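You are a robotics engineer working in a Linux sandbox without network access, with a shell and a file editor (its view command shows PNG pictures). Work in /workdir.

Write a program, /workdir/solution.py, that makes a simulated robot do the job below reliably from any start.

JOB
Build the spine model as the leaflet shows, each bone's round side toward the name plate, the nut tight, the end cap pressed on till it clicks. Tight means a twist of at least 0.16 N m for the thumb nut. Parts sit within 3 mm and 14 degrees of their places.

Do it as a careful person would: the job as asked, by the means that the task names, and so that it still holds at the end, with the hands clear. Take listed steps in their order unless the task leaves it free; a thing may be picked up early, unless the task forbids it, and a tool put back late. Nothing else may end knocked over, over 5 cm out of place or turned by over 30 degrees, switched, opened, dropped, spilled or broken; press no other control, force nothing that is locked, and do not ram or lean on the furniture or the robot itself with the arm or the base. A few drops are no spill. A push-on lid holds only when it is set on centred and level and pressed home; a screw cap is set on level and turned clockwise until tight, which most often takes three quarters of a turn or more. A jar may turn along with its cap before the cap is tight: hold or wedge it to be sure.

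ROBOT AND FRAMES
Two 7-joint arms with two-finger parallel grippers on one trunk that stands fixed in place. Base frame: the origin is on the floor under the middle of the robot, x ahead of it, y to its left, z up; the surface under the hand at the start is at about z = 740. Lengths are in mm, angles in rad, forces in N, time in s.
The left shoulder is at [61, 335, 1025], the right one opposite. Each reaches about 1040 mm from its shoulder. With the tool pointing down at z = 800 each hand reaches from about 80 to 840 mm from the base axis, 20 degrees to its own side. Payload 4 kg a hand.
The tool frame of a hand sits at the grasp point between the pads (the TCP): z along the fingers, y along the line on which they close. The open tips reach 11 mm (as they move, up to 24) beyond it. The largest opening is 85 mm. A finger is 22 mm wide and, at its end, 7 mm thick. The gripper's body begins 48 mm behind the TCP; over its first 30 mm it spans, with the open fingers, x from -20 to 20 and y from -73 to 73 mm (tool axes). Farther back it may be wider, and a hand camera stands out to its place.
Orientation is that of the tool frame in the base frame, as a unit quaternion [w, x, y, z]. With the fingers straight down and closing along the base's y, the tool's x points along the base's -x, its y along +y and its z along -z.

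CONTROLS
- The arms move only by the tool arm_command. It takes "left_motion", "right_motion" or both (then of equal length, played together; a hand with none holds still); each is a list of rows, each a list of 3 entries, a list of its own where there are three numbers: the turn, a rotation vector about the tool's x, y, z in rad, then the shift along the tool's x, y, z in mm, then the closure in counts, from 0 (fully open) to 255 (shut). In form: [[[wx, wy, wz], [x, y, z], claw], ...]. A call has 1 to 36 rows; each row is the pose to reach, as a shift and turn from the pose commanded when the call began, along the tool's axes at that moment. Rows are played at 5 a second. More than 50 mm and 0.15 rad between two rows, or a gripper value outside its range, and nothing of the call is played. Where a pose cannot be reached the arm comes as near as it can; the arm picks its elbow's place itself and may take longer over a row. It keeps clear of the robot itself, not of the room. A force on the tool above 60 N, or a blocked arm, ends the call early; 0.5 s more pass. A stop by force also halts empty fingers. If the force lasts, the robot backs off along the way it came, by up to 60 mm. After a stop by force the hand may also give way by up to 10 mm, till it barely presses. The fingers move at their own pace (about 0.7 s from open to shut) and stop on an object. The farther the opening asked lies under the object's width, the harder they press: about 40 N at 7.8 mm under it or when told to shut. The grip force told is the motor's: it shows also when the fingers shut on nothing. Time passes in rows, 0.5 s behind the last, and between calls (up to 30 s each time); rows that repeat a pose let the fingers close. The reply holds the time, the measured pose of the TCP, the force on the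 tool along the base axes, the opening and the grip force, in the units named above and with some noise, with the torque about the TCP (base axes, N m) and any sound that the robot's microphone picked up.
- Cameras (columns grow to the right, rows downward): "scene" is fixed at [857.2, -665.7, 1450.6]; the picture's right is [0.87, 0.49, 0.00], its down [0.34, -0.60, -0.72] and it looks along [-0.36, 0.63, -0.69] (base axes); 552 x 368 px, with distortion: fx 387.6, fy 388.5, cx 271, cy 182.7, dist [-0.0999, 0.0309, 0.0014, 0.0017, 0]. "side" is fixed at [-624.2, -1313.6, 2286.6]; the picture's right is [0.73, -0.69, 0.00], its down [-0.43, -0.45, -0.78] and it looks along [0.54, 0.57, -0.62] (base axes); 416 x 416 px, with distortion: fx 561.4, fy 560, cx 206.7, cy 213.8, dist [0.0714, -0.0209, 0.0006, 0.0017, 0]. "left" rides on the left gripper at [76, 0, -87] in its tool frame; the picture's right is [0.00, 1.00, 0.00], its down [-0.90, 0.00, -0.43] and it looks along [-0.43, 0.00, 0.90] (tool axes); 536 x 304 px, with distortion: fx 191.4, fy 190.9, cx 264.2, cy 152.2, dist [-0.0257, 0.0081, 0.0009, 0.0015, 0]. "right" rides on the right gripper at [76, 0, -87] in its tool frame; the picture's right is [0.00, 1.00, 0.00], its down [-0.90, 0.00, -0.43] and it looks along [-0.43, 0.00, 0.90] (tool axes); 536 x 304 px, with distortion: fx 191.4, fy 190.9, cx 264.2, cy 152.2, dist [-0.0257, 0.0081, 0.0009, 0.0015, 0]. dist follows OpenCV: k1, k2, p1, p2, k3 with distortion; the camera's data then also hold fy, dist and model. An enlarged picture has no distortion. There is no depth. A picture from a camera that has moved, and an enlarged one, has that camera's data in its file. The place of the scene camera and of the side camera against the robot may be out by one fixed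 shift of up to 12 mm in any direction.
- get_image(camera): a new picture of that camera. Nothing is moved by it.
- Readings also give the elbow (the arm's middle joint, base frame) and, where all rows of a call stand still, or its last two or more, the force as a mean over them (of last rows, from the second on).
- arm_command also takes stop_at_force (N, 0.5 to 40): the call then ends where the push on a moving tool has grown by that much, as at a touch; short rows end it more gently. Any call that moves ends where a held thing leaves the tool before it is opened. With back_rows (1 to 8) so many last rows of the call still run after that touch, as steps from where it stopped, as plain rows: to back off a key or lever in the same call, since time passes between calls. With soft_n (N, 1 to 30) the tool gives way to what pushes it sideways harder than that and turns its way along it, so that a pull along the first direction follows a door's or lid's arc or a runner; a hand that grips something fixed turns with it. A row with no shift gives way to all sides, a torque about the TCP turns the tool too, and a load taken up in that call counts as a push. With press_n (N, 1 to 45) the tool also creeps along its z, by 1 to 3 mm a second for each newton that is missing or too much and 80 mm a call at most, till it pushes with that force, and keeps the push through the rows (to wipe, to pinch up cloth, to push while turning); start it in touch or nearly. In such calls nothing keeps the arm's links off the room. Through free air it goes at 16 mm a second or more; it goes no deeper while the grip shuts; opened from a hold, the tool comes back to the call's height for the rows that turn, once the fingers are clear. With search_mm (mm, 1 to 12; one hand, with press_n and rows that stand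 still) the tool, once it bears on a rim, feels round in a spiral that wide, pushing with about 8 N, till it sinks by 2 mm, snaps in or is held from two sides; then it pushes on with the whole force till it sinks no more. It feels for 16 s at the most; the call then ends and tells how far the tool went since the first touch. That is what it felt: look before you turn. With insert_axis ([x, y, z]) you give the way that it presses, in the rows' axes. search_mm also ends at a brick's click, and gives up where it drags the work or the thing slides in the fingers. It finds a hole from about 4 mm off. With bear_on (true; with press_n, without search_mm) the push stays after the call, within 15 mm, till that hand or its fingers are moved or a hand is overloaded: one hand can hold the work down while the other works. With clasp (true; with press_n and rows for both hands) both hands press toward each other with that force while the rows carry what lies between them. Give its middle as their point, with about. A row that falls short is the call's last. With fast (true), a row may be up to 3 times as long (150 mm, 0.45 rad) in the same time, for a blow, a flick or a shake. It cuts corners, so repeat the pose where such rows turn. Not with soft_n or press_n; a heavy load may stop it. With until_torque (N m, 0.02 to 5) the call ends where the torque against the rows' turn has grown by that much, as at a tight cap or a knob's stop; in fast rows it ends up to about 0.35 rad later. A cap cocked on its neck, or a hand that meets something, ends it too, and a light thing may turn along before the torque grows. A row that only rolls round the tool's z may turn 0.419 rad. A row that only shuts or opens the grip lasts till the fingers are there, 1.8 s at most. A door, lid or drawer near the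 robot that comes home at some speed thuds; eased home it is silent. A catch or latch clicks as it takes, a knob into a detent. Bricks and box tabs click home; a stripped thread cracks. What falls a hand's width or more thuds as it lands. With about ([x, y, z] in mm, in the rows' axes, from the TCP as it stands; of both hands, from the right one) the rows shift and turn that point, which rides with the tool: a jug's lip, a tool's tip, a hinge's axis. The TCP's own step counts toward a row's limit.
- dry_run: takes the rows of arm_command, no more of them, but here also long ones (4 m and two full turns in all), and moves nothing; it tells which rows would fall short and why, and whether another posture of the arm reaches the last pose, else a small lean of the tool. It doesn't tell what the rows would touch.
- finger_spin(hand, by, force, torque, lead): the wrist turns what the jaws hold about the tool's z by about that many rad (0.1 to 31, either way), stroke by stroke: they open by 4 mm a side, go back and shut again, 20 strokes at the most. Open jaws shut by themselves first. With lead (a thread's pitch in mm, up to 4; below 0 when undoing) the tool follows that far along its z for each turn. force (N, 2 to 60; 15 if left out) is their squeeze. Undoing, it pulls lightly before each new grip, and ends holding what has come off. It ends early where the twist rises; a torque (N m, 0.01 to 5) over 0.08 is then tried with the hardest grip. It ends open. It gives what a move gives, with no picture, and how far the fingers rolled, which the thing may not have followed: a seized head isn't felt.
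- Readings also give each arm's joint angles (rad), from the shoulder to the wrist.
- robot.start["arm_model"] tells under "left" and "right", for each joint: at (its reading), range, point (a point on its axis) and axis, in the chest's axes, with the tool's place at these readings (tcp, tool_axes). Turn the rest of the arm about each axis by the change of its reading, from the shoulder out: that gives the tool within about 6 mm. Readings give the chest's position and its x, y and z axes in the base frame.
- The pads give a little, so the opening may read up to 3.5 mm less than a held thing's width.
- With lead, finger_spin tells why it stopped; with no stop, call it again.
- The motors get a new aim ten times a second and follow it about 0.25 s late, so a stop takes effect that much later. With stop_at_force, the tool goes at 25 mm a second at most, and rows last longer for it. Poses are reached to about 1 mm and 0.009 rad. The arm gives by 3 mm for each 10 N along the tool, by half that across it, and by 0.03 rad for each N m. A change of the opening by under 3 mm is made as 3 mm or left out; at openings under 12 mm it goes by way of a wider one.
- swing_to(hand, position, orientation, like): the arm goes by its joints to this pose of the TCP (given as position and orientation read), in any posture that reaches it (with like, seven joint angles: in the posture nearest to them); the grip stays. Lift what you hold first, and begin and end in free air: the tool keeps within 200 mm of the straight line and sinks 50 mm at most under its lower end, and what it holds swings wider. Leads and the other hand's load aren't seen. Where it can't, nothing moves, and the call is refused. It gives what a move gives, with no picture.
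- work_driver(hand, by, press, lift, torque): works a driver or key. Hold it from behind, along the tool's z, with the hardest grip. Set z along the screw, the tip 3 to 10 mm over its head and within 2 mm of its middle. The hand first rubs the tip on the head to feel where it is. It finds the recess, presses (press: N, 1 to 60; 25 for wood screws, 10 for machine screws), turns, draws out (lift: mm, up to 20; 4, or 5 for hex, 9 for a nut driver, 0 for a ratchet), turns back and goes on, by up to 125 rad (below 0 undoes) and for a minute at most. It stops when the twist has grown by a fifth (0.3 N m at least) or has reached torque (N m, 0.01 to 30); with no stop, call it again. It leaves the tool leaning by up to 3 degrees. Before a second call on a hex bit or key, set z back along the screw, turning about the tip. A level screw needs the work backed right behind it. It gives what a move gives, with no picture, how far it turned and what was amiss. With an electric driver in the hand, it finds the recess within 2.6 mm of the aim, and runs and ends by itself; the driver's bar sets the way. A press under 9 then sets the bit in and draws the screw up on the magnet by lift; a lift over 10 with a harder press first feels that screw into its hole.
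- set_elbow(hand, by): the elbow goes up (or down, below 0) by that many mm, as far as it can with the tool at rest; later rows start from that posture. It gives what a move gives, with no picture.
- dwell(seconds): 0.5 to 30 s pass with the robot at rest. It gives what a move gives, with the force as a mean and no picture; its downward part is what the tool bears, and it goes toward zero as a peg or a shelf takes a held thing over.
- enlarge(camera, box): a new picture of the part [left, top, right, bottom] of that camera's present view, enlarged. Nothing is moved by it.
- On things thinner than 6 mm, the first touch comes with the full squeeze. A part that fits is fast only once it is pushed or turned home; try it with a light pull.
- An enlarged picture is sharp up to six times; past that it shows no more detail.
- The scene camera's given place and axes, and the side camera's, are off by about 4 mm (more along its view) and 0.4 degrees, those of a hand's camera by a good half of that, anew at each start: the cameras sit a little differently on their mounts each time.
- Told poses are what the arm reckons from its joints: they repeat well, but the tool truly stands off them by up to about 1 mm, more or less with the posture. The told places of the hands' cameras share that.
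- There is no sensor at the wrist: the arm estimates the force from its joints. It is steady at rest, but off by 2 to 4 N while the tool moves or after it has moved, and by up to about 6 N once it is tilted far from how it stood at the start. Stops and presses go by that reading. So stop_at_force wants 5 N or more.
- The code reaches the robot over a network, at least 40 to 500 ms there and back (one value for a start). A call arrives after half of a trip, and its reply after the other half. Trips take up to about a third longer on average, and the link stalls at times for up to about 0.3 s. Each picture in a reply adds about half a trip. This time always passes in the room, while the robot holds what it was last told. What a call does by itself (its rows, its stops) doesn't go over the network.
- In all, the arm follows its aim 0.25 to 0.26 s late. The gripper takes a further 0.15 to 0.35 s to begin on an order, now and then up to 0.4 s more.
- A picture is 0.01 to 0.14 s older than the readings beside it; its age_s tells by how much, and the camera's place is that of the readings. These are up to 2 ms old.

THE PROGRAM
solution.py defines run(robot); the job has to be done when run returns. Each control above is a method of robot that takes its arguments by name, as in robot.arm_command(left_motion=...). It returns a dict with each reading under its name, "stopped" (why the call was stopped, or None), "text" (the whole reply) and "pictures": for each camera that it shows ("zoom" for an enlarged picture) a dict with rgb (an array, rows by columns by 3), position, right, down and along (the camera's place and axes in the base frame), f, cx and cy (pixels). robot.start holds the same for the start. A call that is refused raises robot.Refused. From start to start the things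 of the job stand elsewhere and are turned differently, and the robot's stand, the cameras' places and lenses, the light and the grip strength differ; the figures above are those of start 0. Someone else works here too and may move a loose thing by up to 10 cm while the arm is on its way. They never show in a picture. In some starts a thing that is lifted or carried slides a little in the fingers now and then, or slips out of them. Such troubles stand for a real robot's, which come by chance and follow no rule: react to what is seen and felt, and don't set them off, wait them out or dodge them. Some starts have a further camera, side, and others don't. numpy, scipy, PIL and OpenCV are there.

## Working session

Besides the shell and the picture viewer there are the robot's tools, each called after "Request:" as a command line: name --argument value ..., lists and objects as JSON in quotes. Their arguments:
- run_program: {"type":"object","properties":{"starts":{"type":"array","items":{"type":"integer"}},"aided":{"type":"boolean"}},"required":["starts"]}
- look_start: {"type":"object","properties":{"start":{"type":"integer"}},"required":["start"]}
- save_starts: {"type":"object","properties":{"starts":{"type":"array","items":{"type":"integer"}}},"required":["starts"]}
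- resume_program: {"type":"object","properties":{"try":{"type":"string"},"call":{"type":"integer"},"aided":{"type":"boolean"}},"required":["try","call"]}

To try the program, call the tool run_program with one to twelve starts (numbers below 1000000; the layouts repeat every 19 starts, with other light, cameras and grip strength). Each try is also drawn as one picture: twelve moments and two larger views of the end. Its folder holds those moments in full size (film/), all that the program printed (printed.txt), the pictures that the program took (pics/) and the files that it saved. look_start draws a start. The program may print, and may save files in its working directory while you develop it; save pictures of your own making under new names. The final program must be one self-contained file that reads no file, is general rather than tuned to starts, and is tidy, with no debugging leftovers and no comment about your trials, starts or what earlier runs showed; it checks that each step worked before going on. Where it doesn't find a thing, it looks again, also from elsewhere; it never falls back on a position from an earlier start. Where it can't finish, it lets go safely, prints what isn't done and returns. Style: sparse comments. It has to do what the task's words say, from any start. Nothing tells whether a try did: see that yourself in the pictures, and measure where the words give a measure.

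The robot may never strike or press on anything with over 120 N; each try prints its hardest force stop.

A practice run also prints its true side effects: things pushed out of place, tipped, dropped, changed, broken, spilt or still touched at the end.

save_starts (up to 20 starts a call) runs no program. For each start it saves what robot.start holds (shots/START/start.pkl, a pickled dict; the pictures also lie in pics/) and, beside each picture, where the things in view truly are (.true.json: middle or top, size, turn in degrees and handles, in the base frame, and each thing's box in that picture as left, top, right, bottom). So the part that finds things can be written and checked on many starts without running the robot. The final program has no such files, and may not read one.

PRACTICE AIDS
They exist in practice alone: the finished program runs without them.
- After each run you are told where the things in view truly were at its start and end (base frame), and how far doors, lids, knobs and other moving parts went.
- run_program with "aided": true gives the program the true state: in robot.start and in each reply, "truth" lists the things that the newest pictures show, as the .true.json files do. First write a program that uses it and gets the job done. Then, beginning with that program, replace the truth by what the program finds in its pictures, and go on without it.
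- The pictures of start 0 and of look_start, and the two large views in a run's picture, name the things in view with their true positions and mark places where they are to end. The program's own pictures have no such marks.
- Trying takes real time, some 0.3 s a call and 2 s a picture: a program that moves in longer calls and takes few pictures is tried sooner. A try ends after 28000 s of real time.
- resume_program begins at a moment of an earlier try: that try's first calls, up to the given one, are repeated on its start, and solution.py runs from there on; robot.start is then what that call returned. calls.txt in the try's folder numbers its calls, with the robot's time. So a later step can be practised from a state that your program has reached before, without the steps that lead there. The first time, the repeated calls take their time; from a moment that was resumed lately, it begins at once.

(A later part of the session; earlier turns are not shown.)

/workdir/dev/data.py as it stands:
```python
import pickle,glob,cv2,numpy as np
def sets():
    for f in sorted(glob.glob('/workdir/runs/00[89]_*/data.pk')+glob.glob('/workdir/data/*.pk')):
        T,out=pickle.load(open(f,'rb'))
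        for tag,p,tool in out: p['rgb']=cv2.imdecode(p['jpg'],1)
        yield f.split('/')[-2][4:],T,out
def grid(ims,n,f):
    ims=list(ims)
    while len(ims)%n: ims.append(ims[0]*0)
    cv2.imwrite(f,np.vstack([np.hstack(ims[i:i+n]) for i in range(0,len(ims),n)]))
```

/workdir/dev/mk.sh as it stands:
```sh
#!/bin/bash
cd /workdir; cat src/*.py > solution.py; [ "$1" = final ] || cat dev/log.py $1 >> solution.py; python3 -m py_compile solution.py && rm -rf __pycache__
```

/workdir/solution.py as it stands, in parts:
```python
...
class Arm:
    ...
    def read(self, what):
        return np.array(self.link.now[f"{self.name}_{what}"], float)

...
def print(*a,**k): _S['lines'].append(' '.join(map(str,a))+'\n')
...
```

```bash
cd /workdir && export OMP_NUM_THREADS=1 OPENBLAS_NUM_THREADS=1; for s in 2 8; do echo == $s; c=$([ $s = 2 ] && echo yel || echo red); grep -v "find_\|calibr" runs/046_start$s/log.txt | sed -E "s/(SURVEY #[0-9]+).*($c\([-0-9 ]*\)L?[0-9]*).*/\1 \2/" | grep "$c\|Trouble\|SETUP\|slipped\|held\|SURVEY" | grep -B0 -A1 "$c\|Trouble\|SETUP\|slipped\|SURVEY" | grep -v "^--" | cut -c1-120; done
```

```text
== 2
[49|41] SURVEY #22 yel(708 -375)
[110|55]   measure yellow 0.68/0.69 d (0.2 0.3 0) (0 0 0) # 24
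[110|55]   measured True yellow (707 -374.6 761.5) (0 0 1) 0.68 # 24
[110|55] PICK yellow-tipped vertebra right pitch 45 w 9.2 at (707 -374.6 761.5) lean 0 ASIDE
[128|60]   pick yellow 0.54/0.75 d (0.3 -0.1 -0.6) (0 0 0) # 26
[132|62]   held 9.2 22.9
[147|70] SETUP DONE
[212|114] SURVEY #47 stand (552.1 -83 763) (-0.1) gre(452 189) red(722 45) blu(398 91) pur(681 219) dis(434 -304) dis(33
[264|127]   held 29.6 22.2
Trouble: the yellow-tipped vertebra is not to be seen.
[593|310] SURVEY #104 yel(690 -382)L90
[636|318]   check_rod yellow 0.11/0.40 d (-9.4 0.8 -6.8) (0 0 4) # 104
[643|324]   check_rod yellow 0.05/0.28 d (-0.6 -0.2 5.3) (0 1 167) # 106
[649|330]   check_rod yellow 0.04/0.27 d (-5.4 -1.8 -5.3) (0 0 -175) # 108
[660|336]   measure yellow 0.42/0.60 d (0 -0.3 0) (-1 0 0) # 110
[660|336]   measured True yellow (690.2 -381.7 783.5) (0.45 -0.9 0) 0.42 # 110
[660|336] PICK yellow-tipped vertebra right pitch 90 w 25 at (690.2 -381.7 783.5) lean 90 ASIDE
[677|342]   pick yellow 0.34/0.54 d (0.5 0.3 0) (0 0 0) # 112
[682|344]   held 25.2 21.8
[712|360]   measure yellow 0.46/0.67 d (0 0.1 0) (0 0 0) # 113
[712|360]   measured True yellow (692.8 -378 789.4) (1 -0.07 0.02) 0.46 # 113
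[712|360] PICK yellow-tipped vertebra right pitch 44 w 9.2 at (692.8 -378 789.4) lean 89 ASIDE
[728|365]   pick yellow 0.09/0.54 d (-0.8 0.6 0) (0 0 3) # 115
[732|367]   held 9.2 23.2
[759|382]   measure yellow 0.61/0.70 d (-0.1 -0.4 0) (0 0 0) # 116
[759|382]   measured True yellow (693.3 -377.1 761.5) (0 0 1) 0.61 # 116
[759|382] PICK yellow-tipped vertebra right pitch 52 w 48.6 at (693.3 -377.1 761.5) lean 0 
[774|387]   pick yellow 0.62/0.79 d (0 0.6 -0.5) (0 0 0) # 118
[778|389]   held 48.8 22.3
[794|400]   in_hand yellow 0.49/0.55 d (0.3 0 -0.2) (0 0 0) # 121
[794|400]   in_hand yellow 0.53/0.77 d (1.2 0 -1.1) (0 4 0) # 121
[816|412]   mount yellow 0.32/0.63 d (-0.3 -0.1 -0.5) (0 0 4) # 122
== 8
[64|46] SURVEY #22 red(704 163)
[102|52]   measure red-ti 0.71/0.76 d (0 0.1 0) (0 0 0) # 22
[102|52]   measured True red-ti (703 162.5 761.5) (0 0 1) 0.71 # 22
[102|52] PICK red-tipped vertebra right pitch 52 w 9.2 at (703 162.5 761.5) lean 0 ASIDE
[135|63]   pick red-ti 0.50/0.72 d (-0.2 0.3 -0.5) (0 0 0) # 24
[139|65]   held 9.2 20.5
[172|84]   measured True yellow (669.8 -299.2 761.5) (0 0 1) 0.7 # 25
[172|84] SETUP DONE
[255|131] SURVEY #47 stand (552.7 19 763) (0.2) gre(367 198) blu(573 265) pur(684 294) yel(670 -298) dis(494 -99) dis(56
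[293|137]   measured True sacrum (677.2 -136.3 778.7) (0 0 1) 0.63 # 47
[312|144]   held 29.7 20.4
[324|153]   lowered False (0.4 -0.3 272) F (-0.7 -1.3 -2) w 29.7 rod (552.7 17.6)
Trouble: the sacrum did not go down the rod.
[348|165]   lowered True (-0.2 -0.1 -0.1) F (-2.2 0.1 -1.1) w 29.7 rod (552.8 17.8)
[359|175]   measured True disc (565.3 -117.6 753.5) (0 0 1) 0.91 # 57
[385|186]   held 46.7 20.2
[411|199]   lowered True (0.3 -0.3 0.4) F (0.3 -0.1 11) w 46.7 rod (552.5 17.5)
Trouble: the red-tipped vertebra is not to be seen.
[482|254] SURVEY #90 red(704 163)L89
[523|261]   check_rod red-ti 0.08/0.31 d (-2.5 -0.8 -9.1) (1 -3 -2) # 90
[530|267]   check_rod red-ti 0.05/0.27 d (-1.1 -0.6 -0.7) (-2 1 -173) # 92
[537|273]   check_rod red-ti 0.06/0.24 d (5.6 -2.5 4) (-2 0 -176) # 94
[555|282]   measure red-ti 0.35/0.61 d (0.1 -0.4 0) (0 0 0) # 96
[555|282]   measured True red-ti (703 162.8 784.4) (0.47 0.88 0.02) 0.35 # 96
[555|282] PICK red-tipped vertebra left pitch 90 w 25 at (703 162.8 784.4) lean 89 ASIDE
[572|288]   pick red-ti 0.46/0.65 d (0.1 0.3 0.1) (0 0 0) # 98
[576|290]   held 25.3 20.4
[616|309]   measure red-ti 0.44/0.67 d (0 -0.1 0) (0 0 0) # 99
[616|309]   measured True red-ti (703.5 162.3 789.7) (1 0.08 -0.01) 0.44 # 99
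[616|309] PICK red-tipped vertebra right pitch 39 w 9.2 at (703.5 162.3 789.7) lean 91 ASIDE
[631|314]   pick red-ti 0.12/0.56 d (0.2 0.4 0.1) (0 0 0) # 101
[634|316]   held 9.2 20.1
[690|340]   measure red-ti 0.71/0.73 d (0 0.1 0) (0 0 0) # 102
[690|340]   measured True red-ti (703 161.1 761.5) (0 0 1) 0.71 # 102
[690|340] PICK red-tipped vertebra left pitch 52 w 50.8 at (703 161.1 761.5) lean 0 
[704|345]   pick red-ti 0.63/0.70 d (0.3 -0.3 -0.6) (0 0 0) # 104
[708|347]   held 50.8 20.6
[723|357]   in_hand red-ti 0.53/0.73 d (0.8 0 -0.6) (0 0 0) # 107
[723|357]   in_hand red-ti 0.53/0.79 d (1.1 0 -1.3) (0 0 0) # 107
[739|362]   lowered True (0.4 0 0.3) F (2 -1.8 3.1) w 50.8 rod (552.3 17.4)
[742|366]   mount red-ti 0.40/0.64 d (0.4 0.1 -0.4) (0 0 0) # 108
[750|372]   measured True disc (469.8 -271.3 753.5) (0 0 1) 0.88 # 109
[762|379]   held 46.7 20.3
[786|391]   lowered True (-0.3 -0.1 0.4) F (0.4 1.3 9.7) w 46.7 rod (552.7 17.4)
[814|406]   measured True yellow (670.6 -299.6 761.5) (0 0 1) 0.69 # 116
[832|413]   held 48.8 20.3
[861|427]   lowered True (0 0.2 -0.3) F (4 1.8 5.1) w 48.8 rod (552.3 16.7)
```

```bash
cd /workdir && cp -r src bak/v12 && dev/mk.sh final && awk 'length>120{print FILENAME": "FNR": "length}' solution.py; wc -l solution.py; python3 -m pyflakes solution.py 2>&1 | head; python3 - <<'E'
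import re,ast,collections
s=open('/workdir/solution.py').read(); t=ast.parse(s)
names=set()
for n in ast.walk(t):
    if isinstance(n,(ast.FunctionDef,ast.ClassDef)): names.add(n.name)
    if isinstance(n,ast.Name) and isinstance(n.ctx,ast.Store): names.add(n.id)
    if isinstance(n,ast.Attribute) and isinstance(n.ctx,ast.Store): names.add(n.attr)
    if isinstance(n,ast.arg): names.add(n.arg)
c=collections.Counter(re.findall(r'\w+',s))
print([n for n in names if c[n]<2])
print([l.strip() for l in s.splitlines() if '#' in l and '----' not in l])
print(re.findall(r'open\(|truth|pickle|print\(',s))
E
```

```text
1719 solution.py
python3.13: No module named pyflakes
[]
["# A part's frame sits on its top face in the middle of the hole, x away from the round side.", '# An edge is a point, its tangent, how far the body bulges beside it, the two faces that meet there,', '# and the proportions of that bulge along x, y and z.', '# The middle between the pads, the line on which they close, the width, how far the tips go past that middle,', '# in how many ways the hand may slant far, how much worse than the best hold this is, and the side that has to be up.', "BLADE = 9.2  # a vertebra's rear process: taken from its free end, and only to set the bone upright", 'self.whim = 0.0  # chance added to the costs, so that a step that failed is done in another way', 'best = fits[-1]  # the boss of an upturned nut shows only faintly from above', "# A grip is the tool's pose in the part's frame. The rod has to pass the hand, so most grips are slanted."]
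['print(', 'print(', 'print(', 'print(', 'print(']
```

```bash
cd /workdir && sed -i "s/and only to set the bone upright/and only to lay the bone down anew/" src/c_shapes.py && dev/mk.sh final && md5sum solution.py
```

```text
e4e787d3963b2ecfc9d30cf99d66fd0f  solution.py
```

Request:
run_program --starts '[136,137,138,139,140,141,142,143,144,145,146,147]'

```text
start 136: the program ran to its end; ended at 1342 s after 625 calls; force stops 0; side effects: none; picture: runs/047_start136/film.png
truly, at the start (base frame, mm): sacrum middle [750.0, -174.0, 780.0], turned -139.0 degrees; spinal disc middle [455.0, -124.0, 744.0], turned -68.0 degrees; red-tipped vertebra middle [728.0, 125.0, 764.0], turned -96.0 degrees; spinal disc middle [399.0, -248.0, 744.0], turned 153.0 degrees; yellow-tipped vertebra middle [691.0, -350.0, 764.0], turned 80.0 degrees; spinal disc middle [529.0, -366.0, 753.0], turned 22.0 degrees; green-tipped vertebra middle [415.0, 252.0, 755.0], turned -177.0 degrees; spinal disc middle [643.0, -149.0, 753.0], turned -154.0 degrees; blue-tipped vertebra middle [455.0, 46.0, 755.0], turned 163.0 degrees; spinal disc middle [615.0, -250.0, 753.0], turned -81.0 degrees; purple-tipped vertebra middle [773.0, 236.0, 764.0], turned 0.0 degrees; spinal disc middle [615.0, -332.0, 753.0], turned -90.0 degrees; steel collar middle [799.0, -19.0, 753.0], turned 176.0 degrees; thumb nut middle [774.0, -66.0, 755.0], turned 93.0 degrees; end cap middle [720.0, -77.0, 757.0], turned 63.0 degrees; spine stand middle [610.0, -33.0, 892.0], turned -90.0 degrees
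truly, at the end (base frame, mm): sacrum middle [609.0, -33.0, 794.0], turned -90.0 degrees; spinal disc middle [602.0, -33.0, 827.0], turned -90.0 degrees; red-tipped vertebra middle [625.0, -33.0, 847.0], turned -89.0 degrees; spinal disc middle [602.0, -33.0, 861.0], turned 91.0 degrees; yellow-tipped vertebra middle [625.0, -32.0, 881.0], turned -88.0 degrees; spinal disc middle [602.0, -33.0, 895.0], turned 92.0 degrees; green-tipped vertebra middle [625.0, -32.0, 915.0], turned -88.0 degrees; spinal disc middle [602.0, -33.0, 997.0], turned -88.0 degrees; blue-tipped vertebra middle [625.0, -32.0, 949.0], turned -87.0 degrees; spinal disc middle [602.0, -33.0, 929.0], turned -87.0 degrees; purple-tipped vertebra middle [625.0, -33.0, 982.0], turned -88.0 degrees; spinal disc middle [602.0, -33.0, 963.0], turned 93.0 degrees; steel collar middle [602.0, -33.0, 1006.0], turned -154.0 degrees; thumb nut middle [602.0, -33.0, 1018.0], turned 126.0 degrees; end cap middle [602.0, -33.0, 1035.0], turned 62.0 degrees
The spine model is built.

start 137: the program ran to its end; ended at 2076 s after 947 calls; force stops 0; side effects: none; picture: runs/047_start137/film.png
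truly, at the start (base frame, mm): sacrum middle [787.0, -292.0, 780.0], turned -44.0 degrees; spinal disc middle [466.0, 35.0, 744.0], turned 166.0 degrees; red-tipped vertebra middle [758.0, 20.0, 764.0], turned -165.0 degrees; spinal disc middle [560.0, -353.0, 753.0], turned 157.0 degrees; yellow-tipped vertebra middle [667.0, -458.0, 764.0], turned -112.0 degrees; spinal disc middle [375.0, -428.0, 744.0], turned 40.0 degrees; green-tipped vertebra middle [596.0, 87.0, 764.0], turned 72.0 degrees; spinal disc middle [506.0, -258.0, 752.0], turned 40.0 degrees; blue-tipped vertebra middle [454.0, 171.0, 755.0], turned 76.0 degrees; spinal disc middle [554.0, -425.0, 753.0], turned -86.0 degrees; purple-tipped vertebra middle [755.0, 149.0, 764.0], turned -177.0 degrees; spinal disc middle [569.0, -560.0, 744.0], turned -22.0 degrees; steel collar middle [754.0, -124.0, 753.0], turned 158.0 degrees; thumb nut middle [799.0, -158.0, 755.0], turned 17.0 degrees; end cap middle [721.0, -163.0, 757.0], turned -31.0 degrees; spine stand middle [610.0, -133.0, 892.0], turned -90.0 degrees
truly, at the end (base frame, mm): sacrum middle [611.0, -132.0, 794.0], turned -91.0 degrees; spinal disc middle [604.0, -132.0, 827.0], turned 91.0 degrees; red-tipped vertebra middle [627.0, -132.0, 847.0], turned -91.0 degrees; spinal disc middle [604.0, -132.0, 861.0], turned 90.0 degrees; yellow-tipped vertebra middle [627.0, -133.0, 881.0], turned -91.0 degrees; spinal disc middle [604.0, -132.0, 895.0], turned 92.0 degrees; green-tipped vertebra middle [627.0, -132.0, 915.0], turned -91.0 degrees; spinal disc middle [604.0, -132.0, 997.0], turned 89.0 degrees; blue-tipped vertebra middle [627.0, -132.0, 949.0], turned -90.0 degrees; spinal disc middle [604.0, -132.0, 929.0], turned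 90.0 degrees; purple-tipped vertebra middle [627.0, -132.0, 982.0], turned -90.0 degrees; spinal disc middle [604.0, -132.0, 963.0], turned -87.0 degrees; steel collar middle [604.0, -132.0, 1006.0], turned -173.0 degrees; thumb nut middle [604.0, -132.0, 1018.0], turned 36.0 degrees; end cap middle [604.0, -132.0, 1035.0], turned -32.0 degrees
Trouble: the left arm did not arrive (stopped (left hand): the held thing left the tool; the commanded pose is now the measured one).
The disc slipped out of the fingers.
Trouble: the disc did not go down the rod.
Trouble: the disc did not go down the rod.
Trouble: the disc was lost at the rod.
Trouble: the left hand was stopped (stopped in row 3 (left hand): the held thing left the tool; the commanded pose is now the measured one).
The green-tipped vertebra slipped out of the fingers.
Trouble: the right arm did not arrive (stopped (right hand): the held thing left the tool; the commanded pose is now the measured one).
The disc slipped out of the fingers.
Trouble: the left hand was stopped (stopped in row 3 (left hand): the held thing left the tool; the commanded pose is now the measured one).
The disc slipped out of the fingers.
The spine model is built.

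start 138: the program ran to its end; ended at 1776 s after 780 calls; force stops 0; side effects: none; picture: runs/047_start138/film.png
truly, at the start (base frame, mm): sacrum middle [687.0, -160.0, 780.0], turned -57.0 degrees; spinal disc middle [463.0, -120.0, 753.0], turned 168.0 degrees; red-tipped vertebra middle [678.0, 175.0, 764.0], turned -96.0 degrees; spinal disc middle [495.0, -200.0, 753.0], turned -97.0 degrees; yellow-tipped vertebra middle [707.0, -287.0, 764.0], turned -170.0 degrees; spinal disc middle [303.0, -319.0, 744.0], turned -103.0 degrees; green-tipped vertebra middle [473.0, 313.0, 764.0], turned 180.0 degrees; spinal disc middle [409.0, 30.0, 744.0], turned 77.0 degrees; blue-tipped vertebra middle [538.0, 166.0, 764.0], turned 33.0 degrees; spinal disc middle [565.0, -200.0, 753.0], turned -81.0 degrees; purple-tipped vertebra middle [655.0, 319.0, 764.0], turned -69.0 degrees; spinal disc middle [551.0, -264.0, 753.0], turned 20.0 degrees; steel collar middle [758.0, 86.0, 753.0], turned 15.0 degrees; thumb nut middle [744.0, -33.0, 755.0], turned 130.0 degrees; end cap middle [740.0, 46.0, 757.0], turned -139.0 degrees; spine stand middle [560.0, 17.0, 892.0], turned -90.0 degrees
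truly, at the end (base frame, mm): sacrum middle [559.0, 17.0, 794.0], turned -90.0 degrees; spinal disc middle [552.0, 17.0, 827.0], turned 90.0 degrees; red-tipped vertebra middle [575.0, 17.0, 847.0], turned -90.0 degrees; spinal disc middle [552.0, 17.0, 963.0], turned 91.0 degrees; yellow-tipped vertebra middle [575.0, 17.0, 881.0], turned -90.0 degrees; spinal disc middle [552.0, 17.0, 997.0], turned -88.0 degrees; green-tipped vertebra middle [576.0, 17.0, 915.0], turned -90.0 degrees; spinal disc middle [552.0, 17.0, 895.0], turned 90.0 degrees; blue-tipped vertebra middle [576.0, 17.0, 949.0], turned -90.0 degrees; spinal disc middle [552.0, 17.0, 929.0], turned -89.0 degrees; purple-tipped vertebra middle [576.0, 17.0, 982.0], turned -90.0 degrees; spinal disc middle [552.0, 17.0, 861.0], turned 90.0 degrees; steel collar middle [552.0, 17.0, 1006.0], turned -20.0 degrees; thumb nut middle [552.0, 17.0, 1018.0], turned 101.0 degrees; end cap middle [552.0, 17.0, 1035.0], turned -168.0 degrees
Trouble: the sacrum is not where it was seen.
Trouble: the left hand was stopped (stopped in row 3 (left hand): the held thing left the tool; the commanded pose is now the measured one).
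The disc slipped out of the fingers.
Trouble: the left arm did not arrive (stopped (left hand): the held thing left the tool; the commanded pose is now the measured one).
The steel collar slipped out of the fingers.
The spine model is built.

start 139: the program ran to its end; ended at 1439 s after 687 calls; force stops 0; side effects: none; picture: runs/047_start139/film.png
truly, at the start (base frame, mm): sacrum middle [653.0, -134.0, 780.0], turned 75.0 degrees; spinal disc middle [408.0, 86.0, 744.0], turned -13.0 degrees; red-tipped vertebra middle [707.0, 196.0, 764.0], turned 82.0 degrees; spinal disc middle [501.0, -282.0, 753.0], turned 1.0 degrees; yellow-tipped vertebra middle [683.0, -261.0, 764.0], turned 159.0 degrees; spinal disc middle [346.0, -287.0, 744.0], turned 12.0 degrees; green-tipped vertebra middle [528.0, 282.0, 764.0], turned -1.0 degrees; spinal disc middle [418.0, -9.0, 744.0], turned 35.0 degrees; blue-tipped vertebra middle [569.0, 172.0, 764.0], turned 166.0 degrees; spinal disc middle [565.0, -200.0, 753.0], turned -81.0 degrees; purple-tipped vertebra middle [718.0, 321.0, 764.0], turned 171.0 degrees; spinal disc middle [565.0, -282.0, 753.0], turned -90.0 degrees; steel collar middle [685.0, 52.0, 753.0], turned -36.0 degrees; thumb nut middle [753.0, 7.0, 755.0], turned 131.0 degrees; end cap middle [757.0, -153.0, 757.0], turned -102.0 degrees; spine stand middle [560.0, 17.0, 892.0], turned -90.0 degrees
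truly, at the end (base frame, mm): sacrum middle [559.0, 17.0, 794.0], turned -90.0 degrees; spinal disc middle [552.0, 17.0, 827.0], turned 90.0 degrees; red-tipped vertebra middle [576.0, 17.0, 847.0], turned -91.0 degrees; spinal disc middle [552.0, 18.0, 929.0], turned 89.0 degrees; yellow-tipped vertebra middle [576.0, 17.0, 881.0], turned -91.0 degrees; spinal disc middle [552.0, 17.0, 963.0], turned 89.0 degrees; green-tipped vertebra middle [576.0, 17.0, 915.0], turned -91.0 degrees; spinal disc middle [552.0, 18.0, 861.0], turned -91.0 degrees; blue-tipped vertebra middle [575.0, 17.0, 949.0], turned -91.0 degrees; spinal disc middle [552.0, 17.0, 895.0], turned -91.0 degrees; purple-tipped vertebra middle [575.0, 18.0, 982.0], turned -90.0 degrees; spinal disc middle [552.0, 18.0, 997.0], turned -90.0 degrees; steel collar middle [552.0, 17.0, 1006.0], turned -36.0 degrees; thumb nut middle [552.0, 17.0, 1018.0], turned 104.0 degrees; end cap middle [552.0, 17.0, 1035.0], turned -71.0 degrees
The spine model is built.

start 140: the program ran to its end; ended at 1941 s after 859 calls; force stops 0; side effects: none; picture: runs/047_start140/film.png
truly, at the start (base frame, mm): sacrum middle [715.0, -86.0, 780.0], turned 112.0 degrees; spinal disc middle [356.0, 1.0, 744.0], turned 147.0 degrees; red-tipped vertebra middle [723.0, 215.0, 764.0], turned 162.0 degrees; spinal disc middle [497.0, -170.0, 753.0], turned 2.0 degrees; yellow-tipped vertebra middle [739.0, -214.0, 764.0], turned -81.0 degrees; spinal disc middle [377.0, -198.0, 744.0], turned -4.0 degrees; green-tipped vertebra middle [529.0, 277.0, 764.0], turned -75.0 degrees; spinal disc middle [424.0, 78.0, 744.0], turned -60.0 degrees; blue-tipped vertebra middle [398.0, 198.0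, 755.0], turned 86.0 degrees; spinal disc middle [565.0, -150.0, 753.0], turned -81.0 degrees; purple-tipped vertebra middle [689.0, 394.0, 764.0], turned 102.0 degrees; spinal disc middle [518.0, -248.0, 753.0], turned -127.0 degrees; steel collar middle [665.0, 27.0, 753.0], turned 79.0 degrees; thumb nut middle [678.0, 116.0, 755.0], turned 38.0 degrees; end cap middle [748.0, 31.0, 757.0], turned -31.0 degrees; spine stand middle [560.0, 67.0, 892.0], turned -90.0 degrees
truly, at the end (base frame, mm): sacrum middle [560.0, 68.0, 794.0], turned -85.0 degrees; spinal disc middle [553.0, 68.0, 963.0], turned 90.0 degrees; red-tipped vertebra middle [576.0, 68.0, 847.0], turned -90.0 degrees; spinal disc middle [553.0, 67.0, 997.0], turned 90.0 degrees; yellow-tipped vertebra middle [576.0, 68.0, 881.0], turned -89.0 degrees; spinal disc middle [553.0, 68.0, 895.0], turned 90.0 degrees; green-tipped vertebra middle [576.0, 67.0, 915.0], turned -90.0 degrees; spinal disc middle [553.0, 68.0, 827.0], turned -90.0 degrees; blue-tipped vertebra middle [576.0, 68.0, 949.0], turned -90.0 degrees; spinal disc middle [553.0, 68.0, 861.0], turned -90.0 degrees; purple-tipped vertebra middle [576.0, 68.0, 982.0], turned -90.0 degrees; spinal disc middle [553.0, 68.0, 929.0], turned -90.0 degrees; steel collar middle [553.0, 68.0, 1006.0], turned 82.0 degrees; thumb nut middle [553.0, 68.0, 1018.0], turned 39.0 degrees; end cap middle [553.0, 68.0, 1035.0], turned -62.0 degrees
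Trouble: the fingers met something beside the sacrum.
Trouble: the sacrum is not where it was seen.
Trouble: the left arm did not arrive (stopped (left hand): the held thing left the tool; the commanded pose is now the measured one).
The purple-tipped vertebra slipped out of the fingers.
The purple-tipped vertebra slipped out of the fingers.
The spine model is built.

start 141: the program ran to its end; ended at 1532 s after 803 calls; force stops 0; side effects: none; picture: runs/047_start141/film.png
truly, at the start (base frame, mm): sacrum middle [677.0, -137.0, 780.0], turned -82.0 degrees; spinal disc middle [495.0, -101.0, 753.0], turned 119.0 degrees; red-tipped vertebra middle [703.0, 162.0, 764.0], turned -170.0 degrees; spinal disc middle [390.0, -206.0, 744.0], turned -109.0 degrees; yellow-tipped vertebra middle [670.0, -299.0, 764.0], turned -96.0 degrees; spinal disc middle [469.0, -272.0, 753.0], turned -121.0 degrees; green-tipped vertebra middle [367.0, 197.0, 755.0], turned 87.0 degrees; spinal disc middle [565.0, -118.0, 753.0], turned -94.0 degrees; blue-tipped vertebra middle [572.0, 264.0, 764.0], turned 101.0 degrees; spinal disc middle [565.0, -200.0, 753.0], turned -81.0 degrees; purple-tipped vertebra middle [683.0, 293.0, 764.0], turned -79.0 degrees; spinal disc middle [530.0, -417.0, 744.0], turned -141.0 degrees; steel collar middle [741.0, 62.0, 753.0], turned 87.0 degrees; thumb nut middle [767.0, -82.0, 752.0], turned 120.0 degrees; end cap middle [749.0, 16.0, 757.0], turned -177.0 degrees; spine stand middle [560.0, 17.0, 892.0], turned -90.0 degrees
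truly, at the end (base frame, mm): sacrum middle [558.0, 15.0, 794.0], turned -89.0 degrees; spinal disc middle [551.0, 15.0, 929.0], turned 91.0 degrees; red-tipped vertebra middle [574.0, 16.0, 847.0], turned -89.0 degrees; spinal disc middle [551.0, 15.0, 861.0], turned -89.0 degrees; yellow-tipped vertebra middle [574.0, 16.0, 881.0], turned -89.0 degrees; spinal disc middle [551.0, 15.0, 895.0], turned -89.0 degrees; green-tipped vertebra middle [574.0, 16.0, 915.0], turned -89.0 degrees; spinal disc middle [550.0, 16.0, 827.0], turned -89.0 degrees; blue-tipped vertebra middle [574.0, 16.0, 949.0], turned -89.0 degrees; spinal disc middle [550.0, 15.0, 963.0], turned -90.0 degrees; purple-tipped vertebra middle [574.0, 16.0, 982.0], turned -89.0 degrees; spinal disc middle [550.0, 15.0, 997.0], turned 91.0 degrees; steel collar middle [551.0, 16.0, 1006.0], turned 55.0 degrees; thumb nut middle [550.0, 16.0, 1018.0], turned 161.0 degrees; end cap middle [550.0, 16.0, 1035.0], turned 150.0 degrees
Trouble: the disc was lost at the rod.
Trouble: the disc is not to be seen in its place.
Trouble: the disc did not go down the rod.
Trouble: the disc was lost at the rod.
Trouble: the right arm did not arrive (stopped (right hand): the held thing left the tool; the commanded pose is now the measured one).
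The disc slipped out of the fingers.
The spine model is built.

start 142: the program ran to its end; ended at 1608 s after 715 calls; force stops 0; side effects: none; picture: runs/047_start142/film.png
truly, at the start (base frame, mm): sacrum middle [677.0, -187.0, 780.0], turned -82.0 degrees; spinal disc middle [396.0, -97.0, 744.0], turned 97.0 degrees; red-tipped vertebra middle [734.0, 151.0, 764.0], turned -4.0 degrees; spinal disc middle [393.0, -256.0, 744.0], turned 143.0 degrees; yellow-tipped vertebra middle [673.0, -328.0, 764.0], turned -163.0 degrees; spinal disc middle [430.0, -367.0, 744.0], turned -4.0 degrees; green-tipped vertebra middle [426.0, 57.0, 755.0], turned 0.0 degrees; spinal disc middle [531.0, -164.0, 753.0], turned 153.0 degrees; blue-tipped vertebra middle [540.0, 218.0, 764.0], turned 20.0 degrees; spinal disc middle [571.0, -277.0, 753.0], turned 49.0 degrees; purple-tipped vertebra middle [678.0, 261.0, 764.0], turned -80.0 degrees; spinal disc middle [559.0, -459.0, 744.0], turned 134.0 degrees; steel collar middle [704.0, -23.0, 753.0], turned -41.0 degrees; thumb nut middle [743.0, -141.0, 755.0], turned -126.0 degrees; end cap middle [772.0, 14.0, 747.0], turned 92.0 degrees; spine stand middle [560.0, -33.0, 892.0], turned -90.0 degrees
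truly, at the end (base frame, mm): sacrum middle [560.0, -32.0, 794.0], turned -89.0 degrees; spinal disc middle [552.0, -32.0, 895.0], turned 91.0 degrees; red-tipped vertebra middle [576.0, -33.0, 847.0], turned -90.0 degrees; spinal disc middle [552.0, -33.0, 963.0], turned 91.0 degrees; yellow-tipped vertebra middle [576.0, -32.0, 881.0], turned -89.0 degrees; spinal disc middle [552.0, -33.0, 997.0], turned -89.0 degrees; green-tipped vertebra middle [576.0, -32.0, 915.0], turned -89.0 degrees; spinal disc middle [552.0, -32.0, 861.0], turned -89.0 degrees; blue-tipped vertebra middle [576.0, -32.0, 949.0], turned -89.0 degrees; spinal disc middle [552.0, -33.0, 827.0], turned 91.0 degrees; purple-tipped vertebra middle [575.0, -33.0, 982.0], turned -90.0 degrees; spinal disc middle [552.0, -33.0, 929.0], turned -90.0 degrees; steel collar middle [552.0, -33.0, 1006.0], turned -6.0 degrees; thumb nut middle [552.0, -33.0, 1018.0], turned -121.0 degrees; end cap middle [552.0, -33.0, 1035.0], turned 34.0 degrees
Trouble: the sacrum is not where it was seen.
The spine model is built.

start 143: the program ran to its end; ended at 1408 s after 648 calls; force stops 0; side effects: none; picture: runs/047_start143/film.png
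truly, at the start (base frame, mm): sacrum middle [726.0, -254.0, 780.0], turned -1.0 degrees; spinal disc middle [596.0, 1.0, 753.0], turned -78.0 degrees; red-tipped vertebra middle [728.0, 25.0, 764.0], turned -96.0 degrees; spinal disc middle [602.0, -372.0, 753.0], turned 179.0 degrees; yellow-tipped vertebra middle [783.0, -429.0, 764.0], turned 98.0 degrees; spinal disc middle [534.0, -453.0, 753.0], turned -1.0 degrees; green-tipped vertebra middle [418.0, 48.0, 755.0], turned 100.0 degrees; spinal disc middle [495.0, -109.0, 750.0], turned -169.0 degrees; blue-tipped vertebra middle [605.0, 104.0, 764.0], turned 14.0 degrees; spinal disc middle [627.0, -531.0, 744.0], turned 91.0 degrees; purple-tipped vertebra middle [753.0, 172.0, 764.0], turned 81.0 degrees; spinal disc middle [615.0, -432.0, 753.0], turned -90.0 degrees; steel collar middle [745.0, -71.0, 753.0], turned 90.0 degrees; thumb nut middle [727.0, -129.0, 755.0], turned 111.0 degrees; end cap middle [759.0, -203.0, 757.0], turned -80.0 degrees
truly, at the end (base frame, mm): sacrum middle [610.0, -133.0, 794.0], turned -90.0 degrees; spinal disc middle [603.0, -133.0, 827.0], turned -90.0 degrees; red-tipped vertebra middle [626.0, -133.0, 847.0], turned -90.0 degrees; spinal disc middle [602.0, -133.0, 929.0], turned -91.0 degrees; yellow-tipped vertebra middle [626.0, -133.0, 881.0], turned -90.0 degrees; spinal disc middle [603.0, -133.0, 861.0], turned 90.0 degrees; green-tipped vertebra middle [625.0, -133.0, 915.0], turned -90.0 degrees; spinal disc middle [602.0, -133.0, 997.0], turned -90.0 degrees; blue-tipped vertebra middle [626.0, -133.0, 949.0], turned -90.0 degrees; spinal disc middle [602.0, -133.0, 963.0], turned 90.0 degrees; purple-tipped vertebra middle [626.0, -133.0, 982.0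], turned -90.0 degrees; spinal disc middle [603.0, -133.0, 895.0], turned -88.0 degrees; steel collar middle [602.0, -133.0, 1006.0], turned 96.0 degrees; thumb nut middle [602.0, -133.0, 1018.0], turned 117.0 degrees; end cap middle [602.0, -133.0, 1035.0], turned -50.0 degrees
The spine model is built.

start 144: the program ran to its end; ended at 1758 s after 789 calls; force stops 0; side effects: none; picture: runs/047_start144/film.png
truly, at the start (base frame, mm): sacrum middle [722.0, -152.0, 780.0], turned -127.0 degrees; spinal disc middle [390.0, -105.0, 744.0], turned -99.0 degrees; red-tipped vertebra middle [706.0, 197.0, 764.0], turned 139.0 degrees; spinal disc middle [365.0, -207.0, 744.0], turned 133.0 degrees; yellow-tipped vertebra middle [715.0, -279.0, 764.0], turned 116.0 degrees; spinal disc middle [495.0, -282.0, 753.0], turned -87.0 degrees; green-tipped vertebra middle [494.0, 308.0, 764.0], turned 28.0 degrees; spinal disc middle [446.0, 138.0, 749.0], turned -75.0 degrees; blue-tipped vertebra middle [405.0, 18.0, 755.0], turned 103.0 degrees; spinal disc middle [561.0, -280.0, 753.0], turned -40.0 degrees; purple-tipped vertebra middle [669.0, 351.0, 764.0], turned -67.0 degrees; spinal disc middle [533.0, -383.0, 744.0], turned -111.0 degrees; steel collar middle [741.0, -12.0, 753.0], turned 144.0 degrees; thumb nut middle [689.0, -44.0, 755.0], turned 58.0 degrees; end cap middle [747.0, 51.0, 757.0], turned -16.0 degrees; spine stand middle [560.0, 17.0, 892.0], turned -90.0 degrees
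truly, at the end (base frame, mm): sacrum middle [559.0, 16.0, 794.0], turned -89.0 degrees; spinal disc middle [552.0, 16.0, 929.0], turned 90.0 degrees; red-tipped vertebra middle [575.0, 16.0, 847.0], turned -90.0 degrees; spinal disc middle [552.0, 16.0, 963.0], turned -90.0 degrees; yellow-tipped vertebra middle [575.0, 16.0, 881.0], turned -90.0 degrees; spinal disc middle [552.0, 16.0, 827.0], turned -90.0 degrees; green-tipped vertebra middle [575.0, 16.0, 915.0], turned -90.0 degrees; spinal disc middle [552.0, 16.0, 997.0], turned 91.0 degrees; blue-tipped vertebra middle [575.0, 16.0, 949.0], turned -91.0 degrees; spinal disc middle [552.0, 16.0, 895.0], turned -90.0 degrees; purple-tipped vertebra middle [575.0, 16.0, 982.0], turned -90.0 degrees; spinal disc middle [552.0, 16.0, 861.0], turned -89.0 degrees; steel collar middle [552.0, 16.0, 1006.0], turned 175.0 degrees; thumb nut middle [552.0, 16.0, 1018.0], turned 54.0 degrees; end cap middle [552.0, 16.0, 1035.0], turned -44.0 degrees
Trouble: the left arm did not arrive (stopped (left hand): the held thing left the tool; the commanded pose is now the measured one).
The disc slipped out of the fingers.
Trouble: the disc did not go down the rod.
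Trouble: the left hand was stopped (stopped in row 3 (left hand): the held thing left the tool; the commanded pose is now the measured one).
The disc slipped out of the fingers.
The spine model is built.

start 145: the program ran to its end; ended at 1278 s after 639 calls; force stops 0; side effects: none; picture: runs/047_start145/film.png
truly, at the start (base frame, mm): sacrum middle [677.0, -87.0, 780.0], turned -82.0 degrees; spinal disc middle [410.0, 213.0, 744.0], turned -107.0 degrees; red-tipped vertebra middle [728.0, 255.0, 764.0], turned 103.0 degrees; spinal disc middle [495.0, -150.0, 753.0], turned -97.0 degrees; yellow-tipped vertebra middle [664.0, -229.0, 764.0], turned 118.0 degrees; spinal disc middle [365.0, -222.0, 744.0], turned -43.0 degrees; green-tipped vertebra middle [568.0, 280.0, 764.0], turned 71.0 degrees; spinal disc middle [565.0, -68.0, 753.0], turned -94.0 degrees; blue-tipped vertebra middle [400.0, 334.0, 755.0], turned 132.0 degrees; spinal disc middle [565.0, -150.0, 753.0], turned -81.0 degrees; purple-tipped vertebra middle [729.0, 367.0, 764.0], turned -99.0 degrees; spinal disc middle [565.0, -232.0, 753.0], turned -90.0 degrees; steel collar middle [746.0, -108.0, 753.0], turned -95.0 degrees; thumb nut middle [741.0, 51.0, 755.0], turned -38.0 degrees; end cap middle [660.0, 65.0, 757.0], turned 29.0 degrees; spine stand middle [560.0, 67.0, 892.0], turned -90.0 degrees
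truly, at the end (base frame, mm): sacrum middle [560.0, 66.0, 794.0], turned -90.0 degrees; spinal disc middle [552.0, 67.0, 997.0], turned 89.0 degrees; red-tipped vertebra middle [575.0, 67.0, 847.0], turned -90.0 degrees; spinal disc middle [552.0, 67.0, 895.0], turned -90.0 degrees; yellow-tipped vertebra middle [575.0, 67.0, 881.0], turned -90.0 degrees; spinal disc middle [552.0, 67.0, 827.0], turned 90.0 degrees; green-tipped vertebra middle [575.0, 67.0, 915.0], turned -91.0 degrees; spinal disc middle [552.0, 67.0, 861.0], turned -90.0 degrees; blue-tipped vertebra middle [575.0, 66.0, 949.0], turned -91.0 degrees; spinal disc middle [552.0, 67.0, 929.0], turned -91.0 degrees; purple-tipped vertebra middle [575.0, 66.0, 982.0], turned -91.0 degrees; spinal disc middle [552.0, 67.0, 963.0], turned -91.0 degrees; steel collar middle [552.0, 67.0, 1006.0], turned -65.0 degrees; thumb nut middle [552.0, 67.0, 1018.0], turned -38.0 degrees; end cap middle [552.0, 67.0, 1035.0], turned 29.0 degrees
The spine model is built.

start 146: the program ran to its end; ended at 1350 s after 601 calls; force stops 0; side effects: none; picture: runs/047_start146/film.png
truly, at the start (base frame, mm): sacrum middle [740.0, -256.0, 780.0], turned 114.0 degrees; spinal disc middle [416.0, -139.0, 744.0], turned 123.0 degrees; red-tipped vertebra middle [639.0, 59.0, 764.0], turned -86.0 degrees; spinal disc middle [495.0, -350.0, 753.0], turned -97.0 degrees; yellow-tipped vertebra middle [754.0, -415.0, 764.0], turned -125.0 degrees; spinal disc middle [458.0, -468.0, 753.0], turned 20.0 degrees; green-tipped vertebra middle [485.0, 149.0, 764.0], turned 169.0 degrees; spinal disc middle [605.0, -262.0, 753.0], turned 103.0 degrees; blue-tipped vertebra middle [455.0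, 19.0, 762.0], turned -101.0 degrees; spinal disc middle [565.0, -350.0, 753.0], turned -81.0 degrees; purple-tipped vertebra middle [738.0, 64.0, 764.0], turned 177.0 degrees; spinal disc middle [524.0, -451.0, 753.0], turned -5.0 degrees; steel collar middle [659.0, -254.0, 753.0], turned -97.0 degrees; thumb nut middle [757.0, -139.0, 755.0], turned -30.0 degrees; end cap middle [759.0, -90.0, 757.0], turned -141.0 degrees; spine stand middle [560.0, -133.0, 892.0], turned -90.0 degrees
truly, at the end (base frame, mm): sacrum middle [560.0, -133.0, 794.0], turned -90.0 degrees; spinal disc middle [552.0, -133.0, 827.0], turned 89.0 degrees; red-tipped vertebra middle [575.0, -133.0, 847.0], turned -91.0 degrees; spinal disc middle [552.0, -133.0, 861.0], turned -90.0 degrees; yellow-tipped vertebra middle [576.0, -133.0, 881.0], turned -90.0 degrees; spinal disc middle [552.0, -133.0, 997.0], turned -91.0 degrees; green-tipped vertebra middle [576.0, -133.0, 915.0], turned -89.0 degrees; spinal disc middle [552.0, -133.0, 895.0], turned 89.0 degrees; blue-tipped vertebra middle [575.0, -133.0, 949.0], turned -90.0 degrees; spinal disc middle [552.0, -133.0, 963.0], turned -90.0 degrees; purple-tipped vertebra middle [575.0, -133.0, 982.0], turned -90.0 degrees; spinal disc middle [552.0, -133.0, 929.0], turned 90.0 degrees; steel collar middle [552.0, -133.0, 1006.0], turned -97.0 degrees; thumb nut middle [552.0, -133.0, 1018.0], turned 7.0 degrees; end cap middle [552.0, -133.0, 1035.0], turned -171.0 degrees
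The spine model is built.

start 147: the program ran to its end; ended at 1507 s after 706 calls; force stops 0; side effects: none; picture: runs/047_start147/film.png
truly, at the start (base frame, mm): sacrum middle [697.0, -258.0, 780.0], turned 12.0 degrees; spinal disc middle [414.0, -155.0, 744.0], turned 118.0 degrees; red-tipped vertebra middle [650.0, 24.0, 764.0], turned 152.0 degrees; spinal disc middle [501.0, -562.0, 744.0], turned -169.0 degrees; yellow-tipped vertebra middle [689.0, -421.0, 764.0], turned 102.0 degrees; spinal disc middle [446.0, -448.0, 750.0], turned 170.0 degrees; green-tipped vertebra middle [445.0, 152.0, 761.0], turned 119.0 degrees; spinal disc middle [526.0, -243.0, 753.0], turned 10.0 degrees; blue-tipped vertebra middle [397.0, -51.0, 755.0], turned 95.0 degrees; spinal disc middle [535.0, -344.0, 753.0], turned -143.0 degrees; purple-tipped vertebra middle [712.0, 144.0, 764.0], turned -98.0 degrees; spinal disc middle [565.0, -432.0, 753.0], turned -90.0 degrees; steel collar middle [682.0, -92.0, 753.0], turned 117.0 degrees; thumb nut middle [736.0, -170.0, 755.0], turned -84.0 degrees; end cap middle [756.0, -91.0, 757.0], turned -126.0 degrees; spine stand middle [560.0, -133.0, 892.0], turned -90.0 degrees
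truly, at the end (base frame, mm): sacrum middle [560.0, -133.0, 794.0], turned -90.0 degrees; spinal disc middle [552.0, -133.0, 861.0], turned 91.0 degrees; red-tipped vertebra middle [576.0, -133.0, 847.0], turned -90.0 degrees; spinal disc middle [552.0, -133.0, 827.0], turned -90.0 degrees; yellow-tipped vertebra middle [576.0, -133.0, 881.0], turned -90.0 degrees; spinal disc middle [552.0, -133.0, 929.0], turned -90.0 degrees; green-tipped vertebra middle [576.0, -133.0, 915.0], turned -90.0 degrees; spinal disc middle [552.0, -133.0, 997.0], turned 89.0 degrees; blue-tipped vertebra middle [575.0, -133.0, 949.0], turned -90.0 degrees; spinal disc middle [552.0, -133.0, 895.0], turned -90.0 degrees; purple-tipped vertebra middle [576.0, -133.0, 982.0], turned -90.0 degrees; spinal disc middle [552.0, -133.0, 963.0], turned -90.0 degrees; steel collar middle [552.0, -133.0, 1006.0], turned 88.0 degrees; thumb nut middle [552.0, -133.0, 1018.0], turned -83.0 degrees; end cap middle [552.0, -133.0, 1035.0], turned -133.0 degrees
Trouble: the disc is not between the fingers.
Trouble: the disc is not where it was seen.
The spine model is built.
```

```bash
cd /workdir && md5sum solution.py runs/047_start*/solution.py | cut -c1-32 | uniq -c && export OMP_NUM_THREADS=1 && cat > dev/t60.py <<'E'
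import glob,os,cv2,sys,numpy as np
from data import grid
a,b=[],[]
for d in sorted(glob.glob(f'/workdir/runs/{sys.argv[1]}_start*')):
    z=sorted(glob.glob(d+'/pics/*_zoom.png'),key=lambda f:int(os.path.basename(f).split('_')[0]))
    im=cv2.resize(cv2.imread(z[-1]),(536,304))[:,108:-108].copy(); cv2.putText(im,d[-3:],(4,20),0,.7,(0,0,255),2); a.append(im)
    f=cv2.imread(d+'/film.png'); im=cv2.resize(f[600:,:640],(400,250)); im=cv2.resize(cv2.imread(sorted(glob.glob(d+'/film/*.png'))[-1]),(400,266)); cv2.putText(im,d[-3:],(4,20),0,.7,(0,0,255),2); b.append(im)
grid(a,4,'pics/p.png'); grid(b,4,'pics/q.png')
E
dev/py dev/t60.py 047; for d in runs/047_start*; do echo $(basename $d) spins $(grep -c finger_spin $d/calls.txt) slips $(grep -c slipped $d/printed.txt) lost $(grep -c "lost at" $d/printed.txt) $(tail -1 $d/printed.txt); done
```

```text
     13 e4e787d3963b2ecfc9d30cf99d66fd0f
047_start136 spins 5 slips 0 lost 0 The spine model is built.
047_start137 spins 4 slips 4 lost 1 The spine model is built.
047_start138 spins 4 slips 2 lost 0 The spine model is built.
047_start139 spins 5 slips 0 lost 0 The spine model is built.
047_start140 spins 4 slips 2 lost 0 The spine model is built.
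047_start141 spins 4 slips 1 lost 2 The spine model is built.
047_start142 spins 5 slips 0 lost 0 The spine model is built.
047_start143 spins 5 slips 0 lost 0 The spine model is built.
047_start144 spins 4 slips 2 lost 0 The spine model is built.
047_start145 spins 4 slips 0 lost 0 The spine model is built.
047_start146 spins 4 slips 0 lost 0 The spine model is built.
047_start147 spins 4 slips 0 lost 0 The spine model is built.
```

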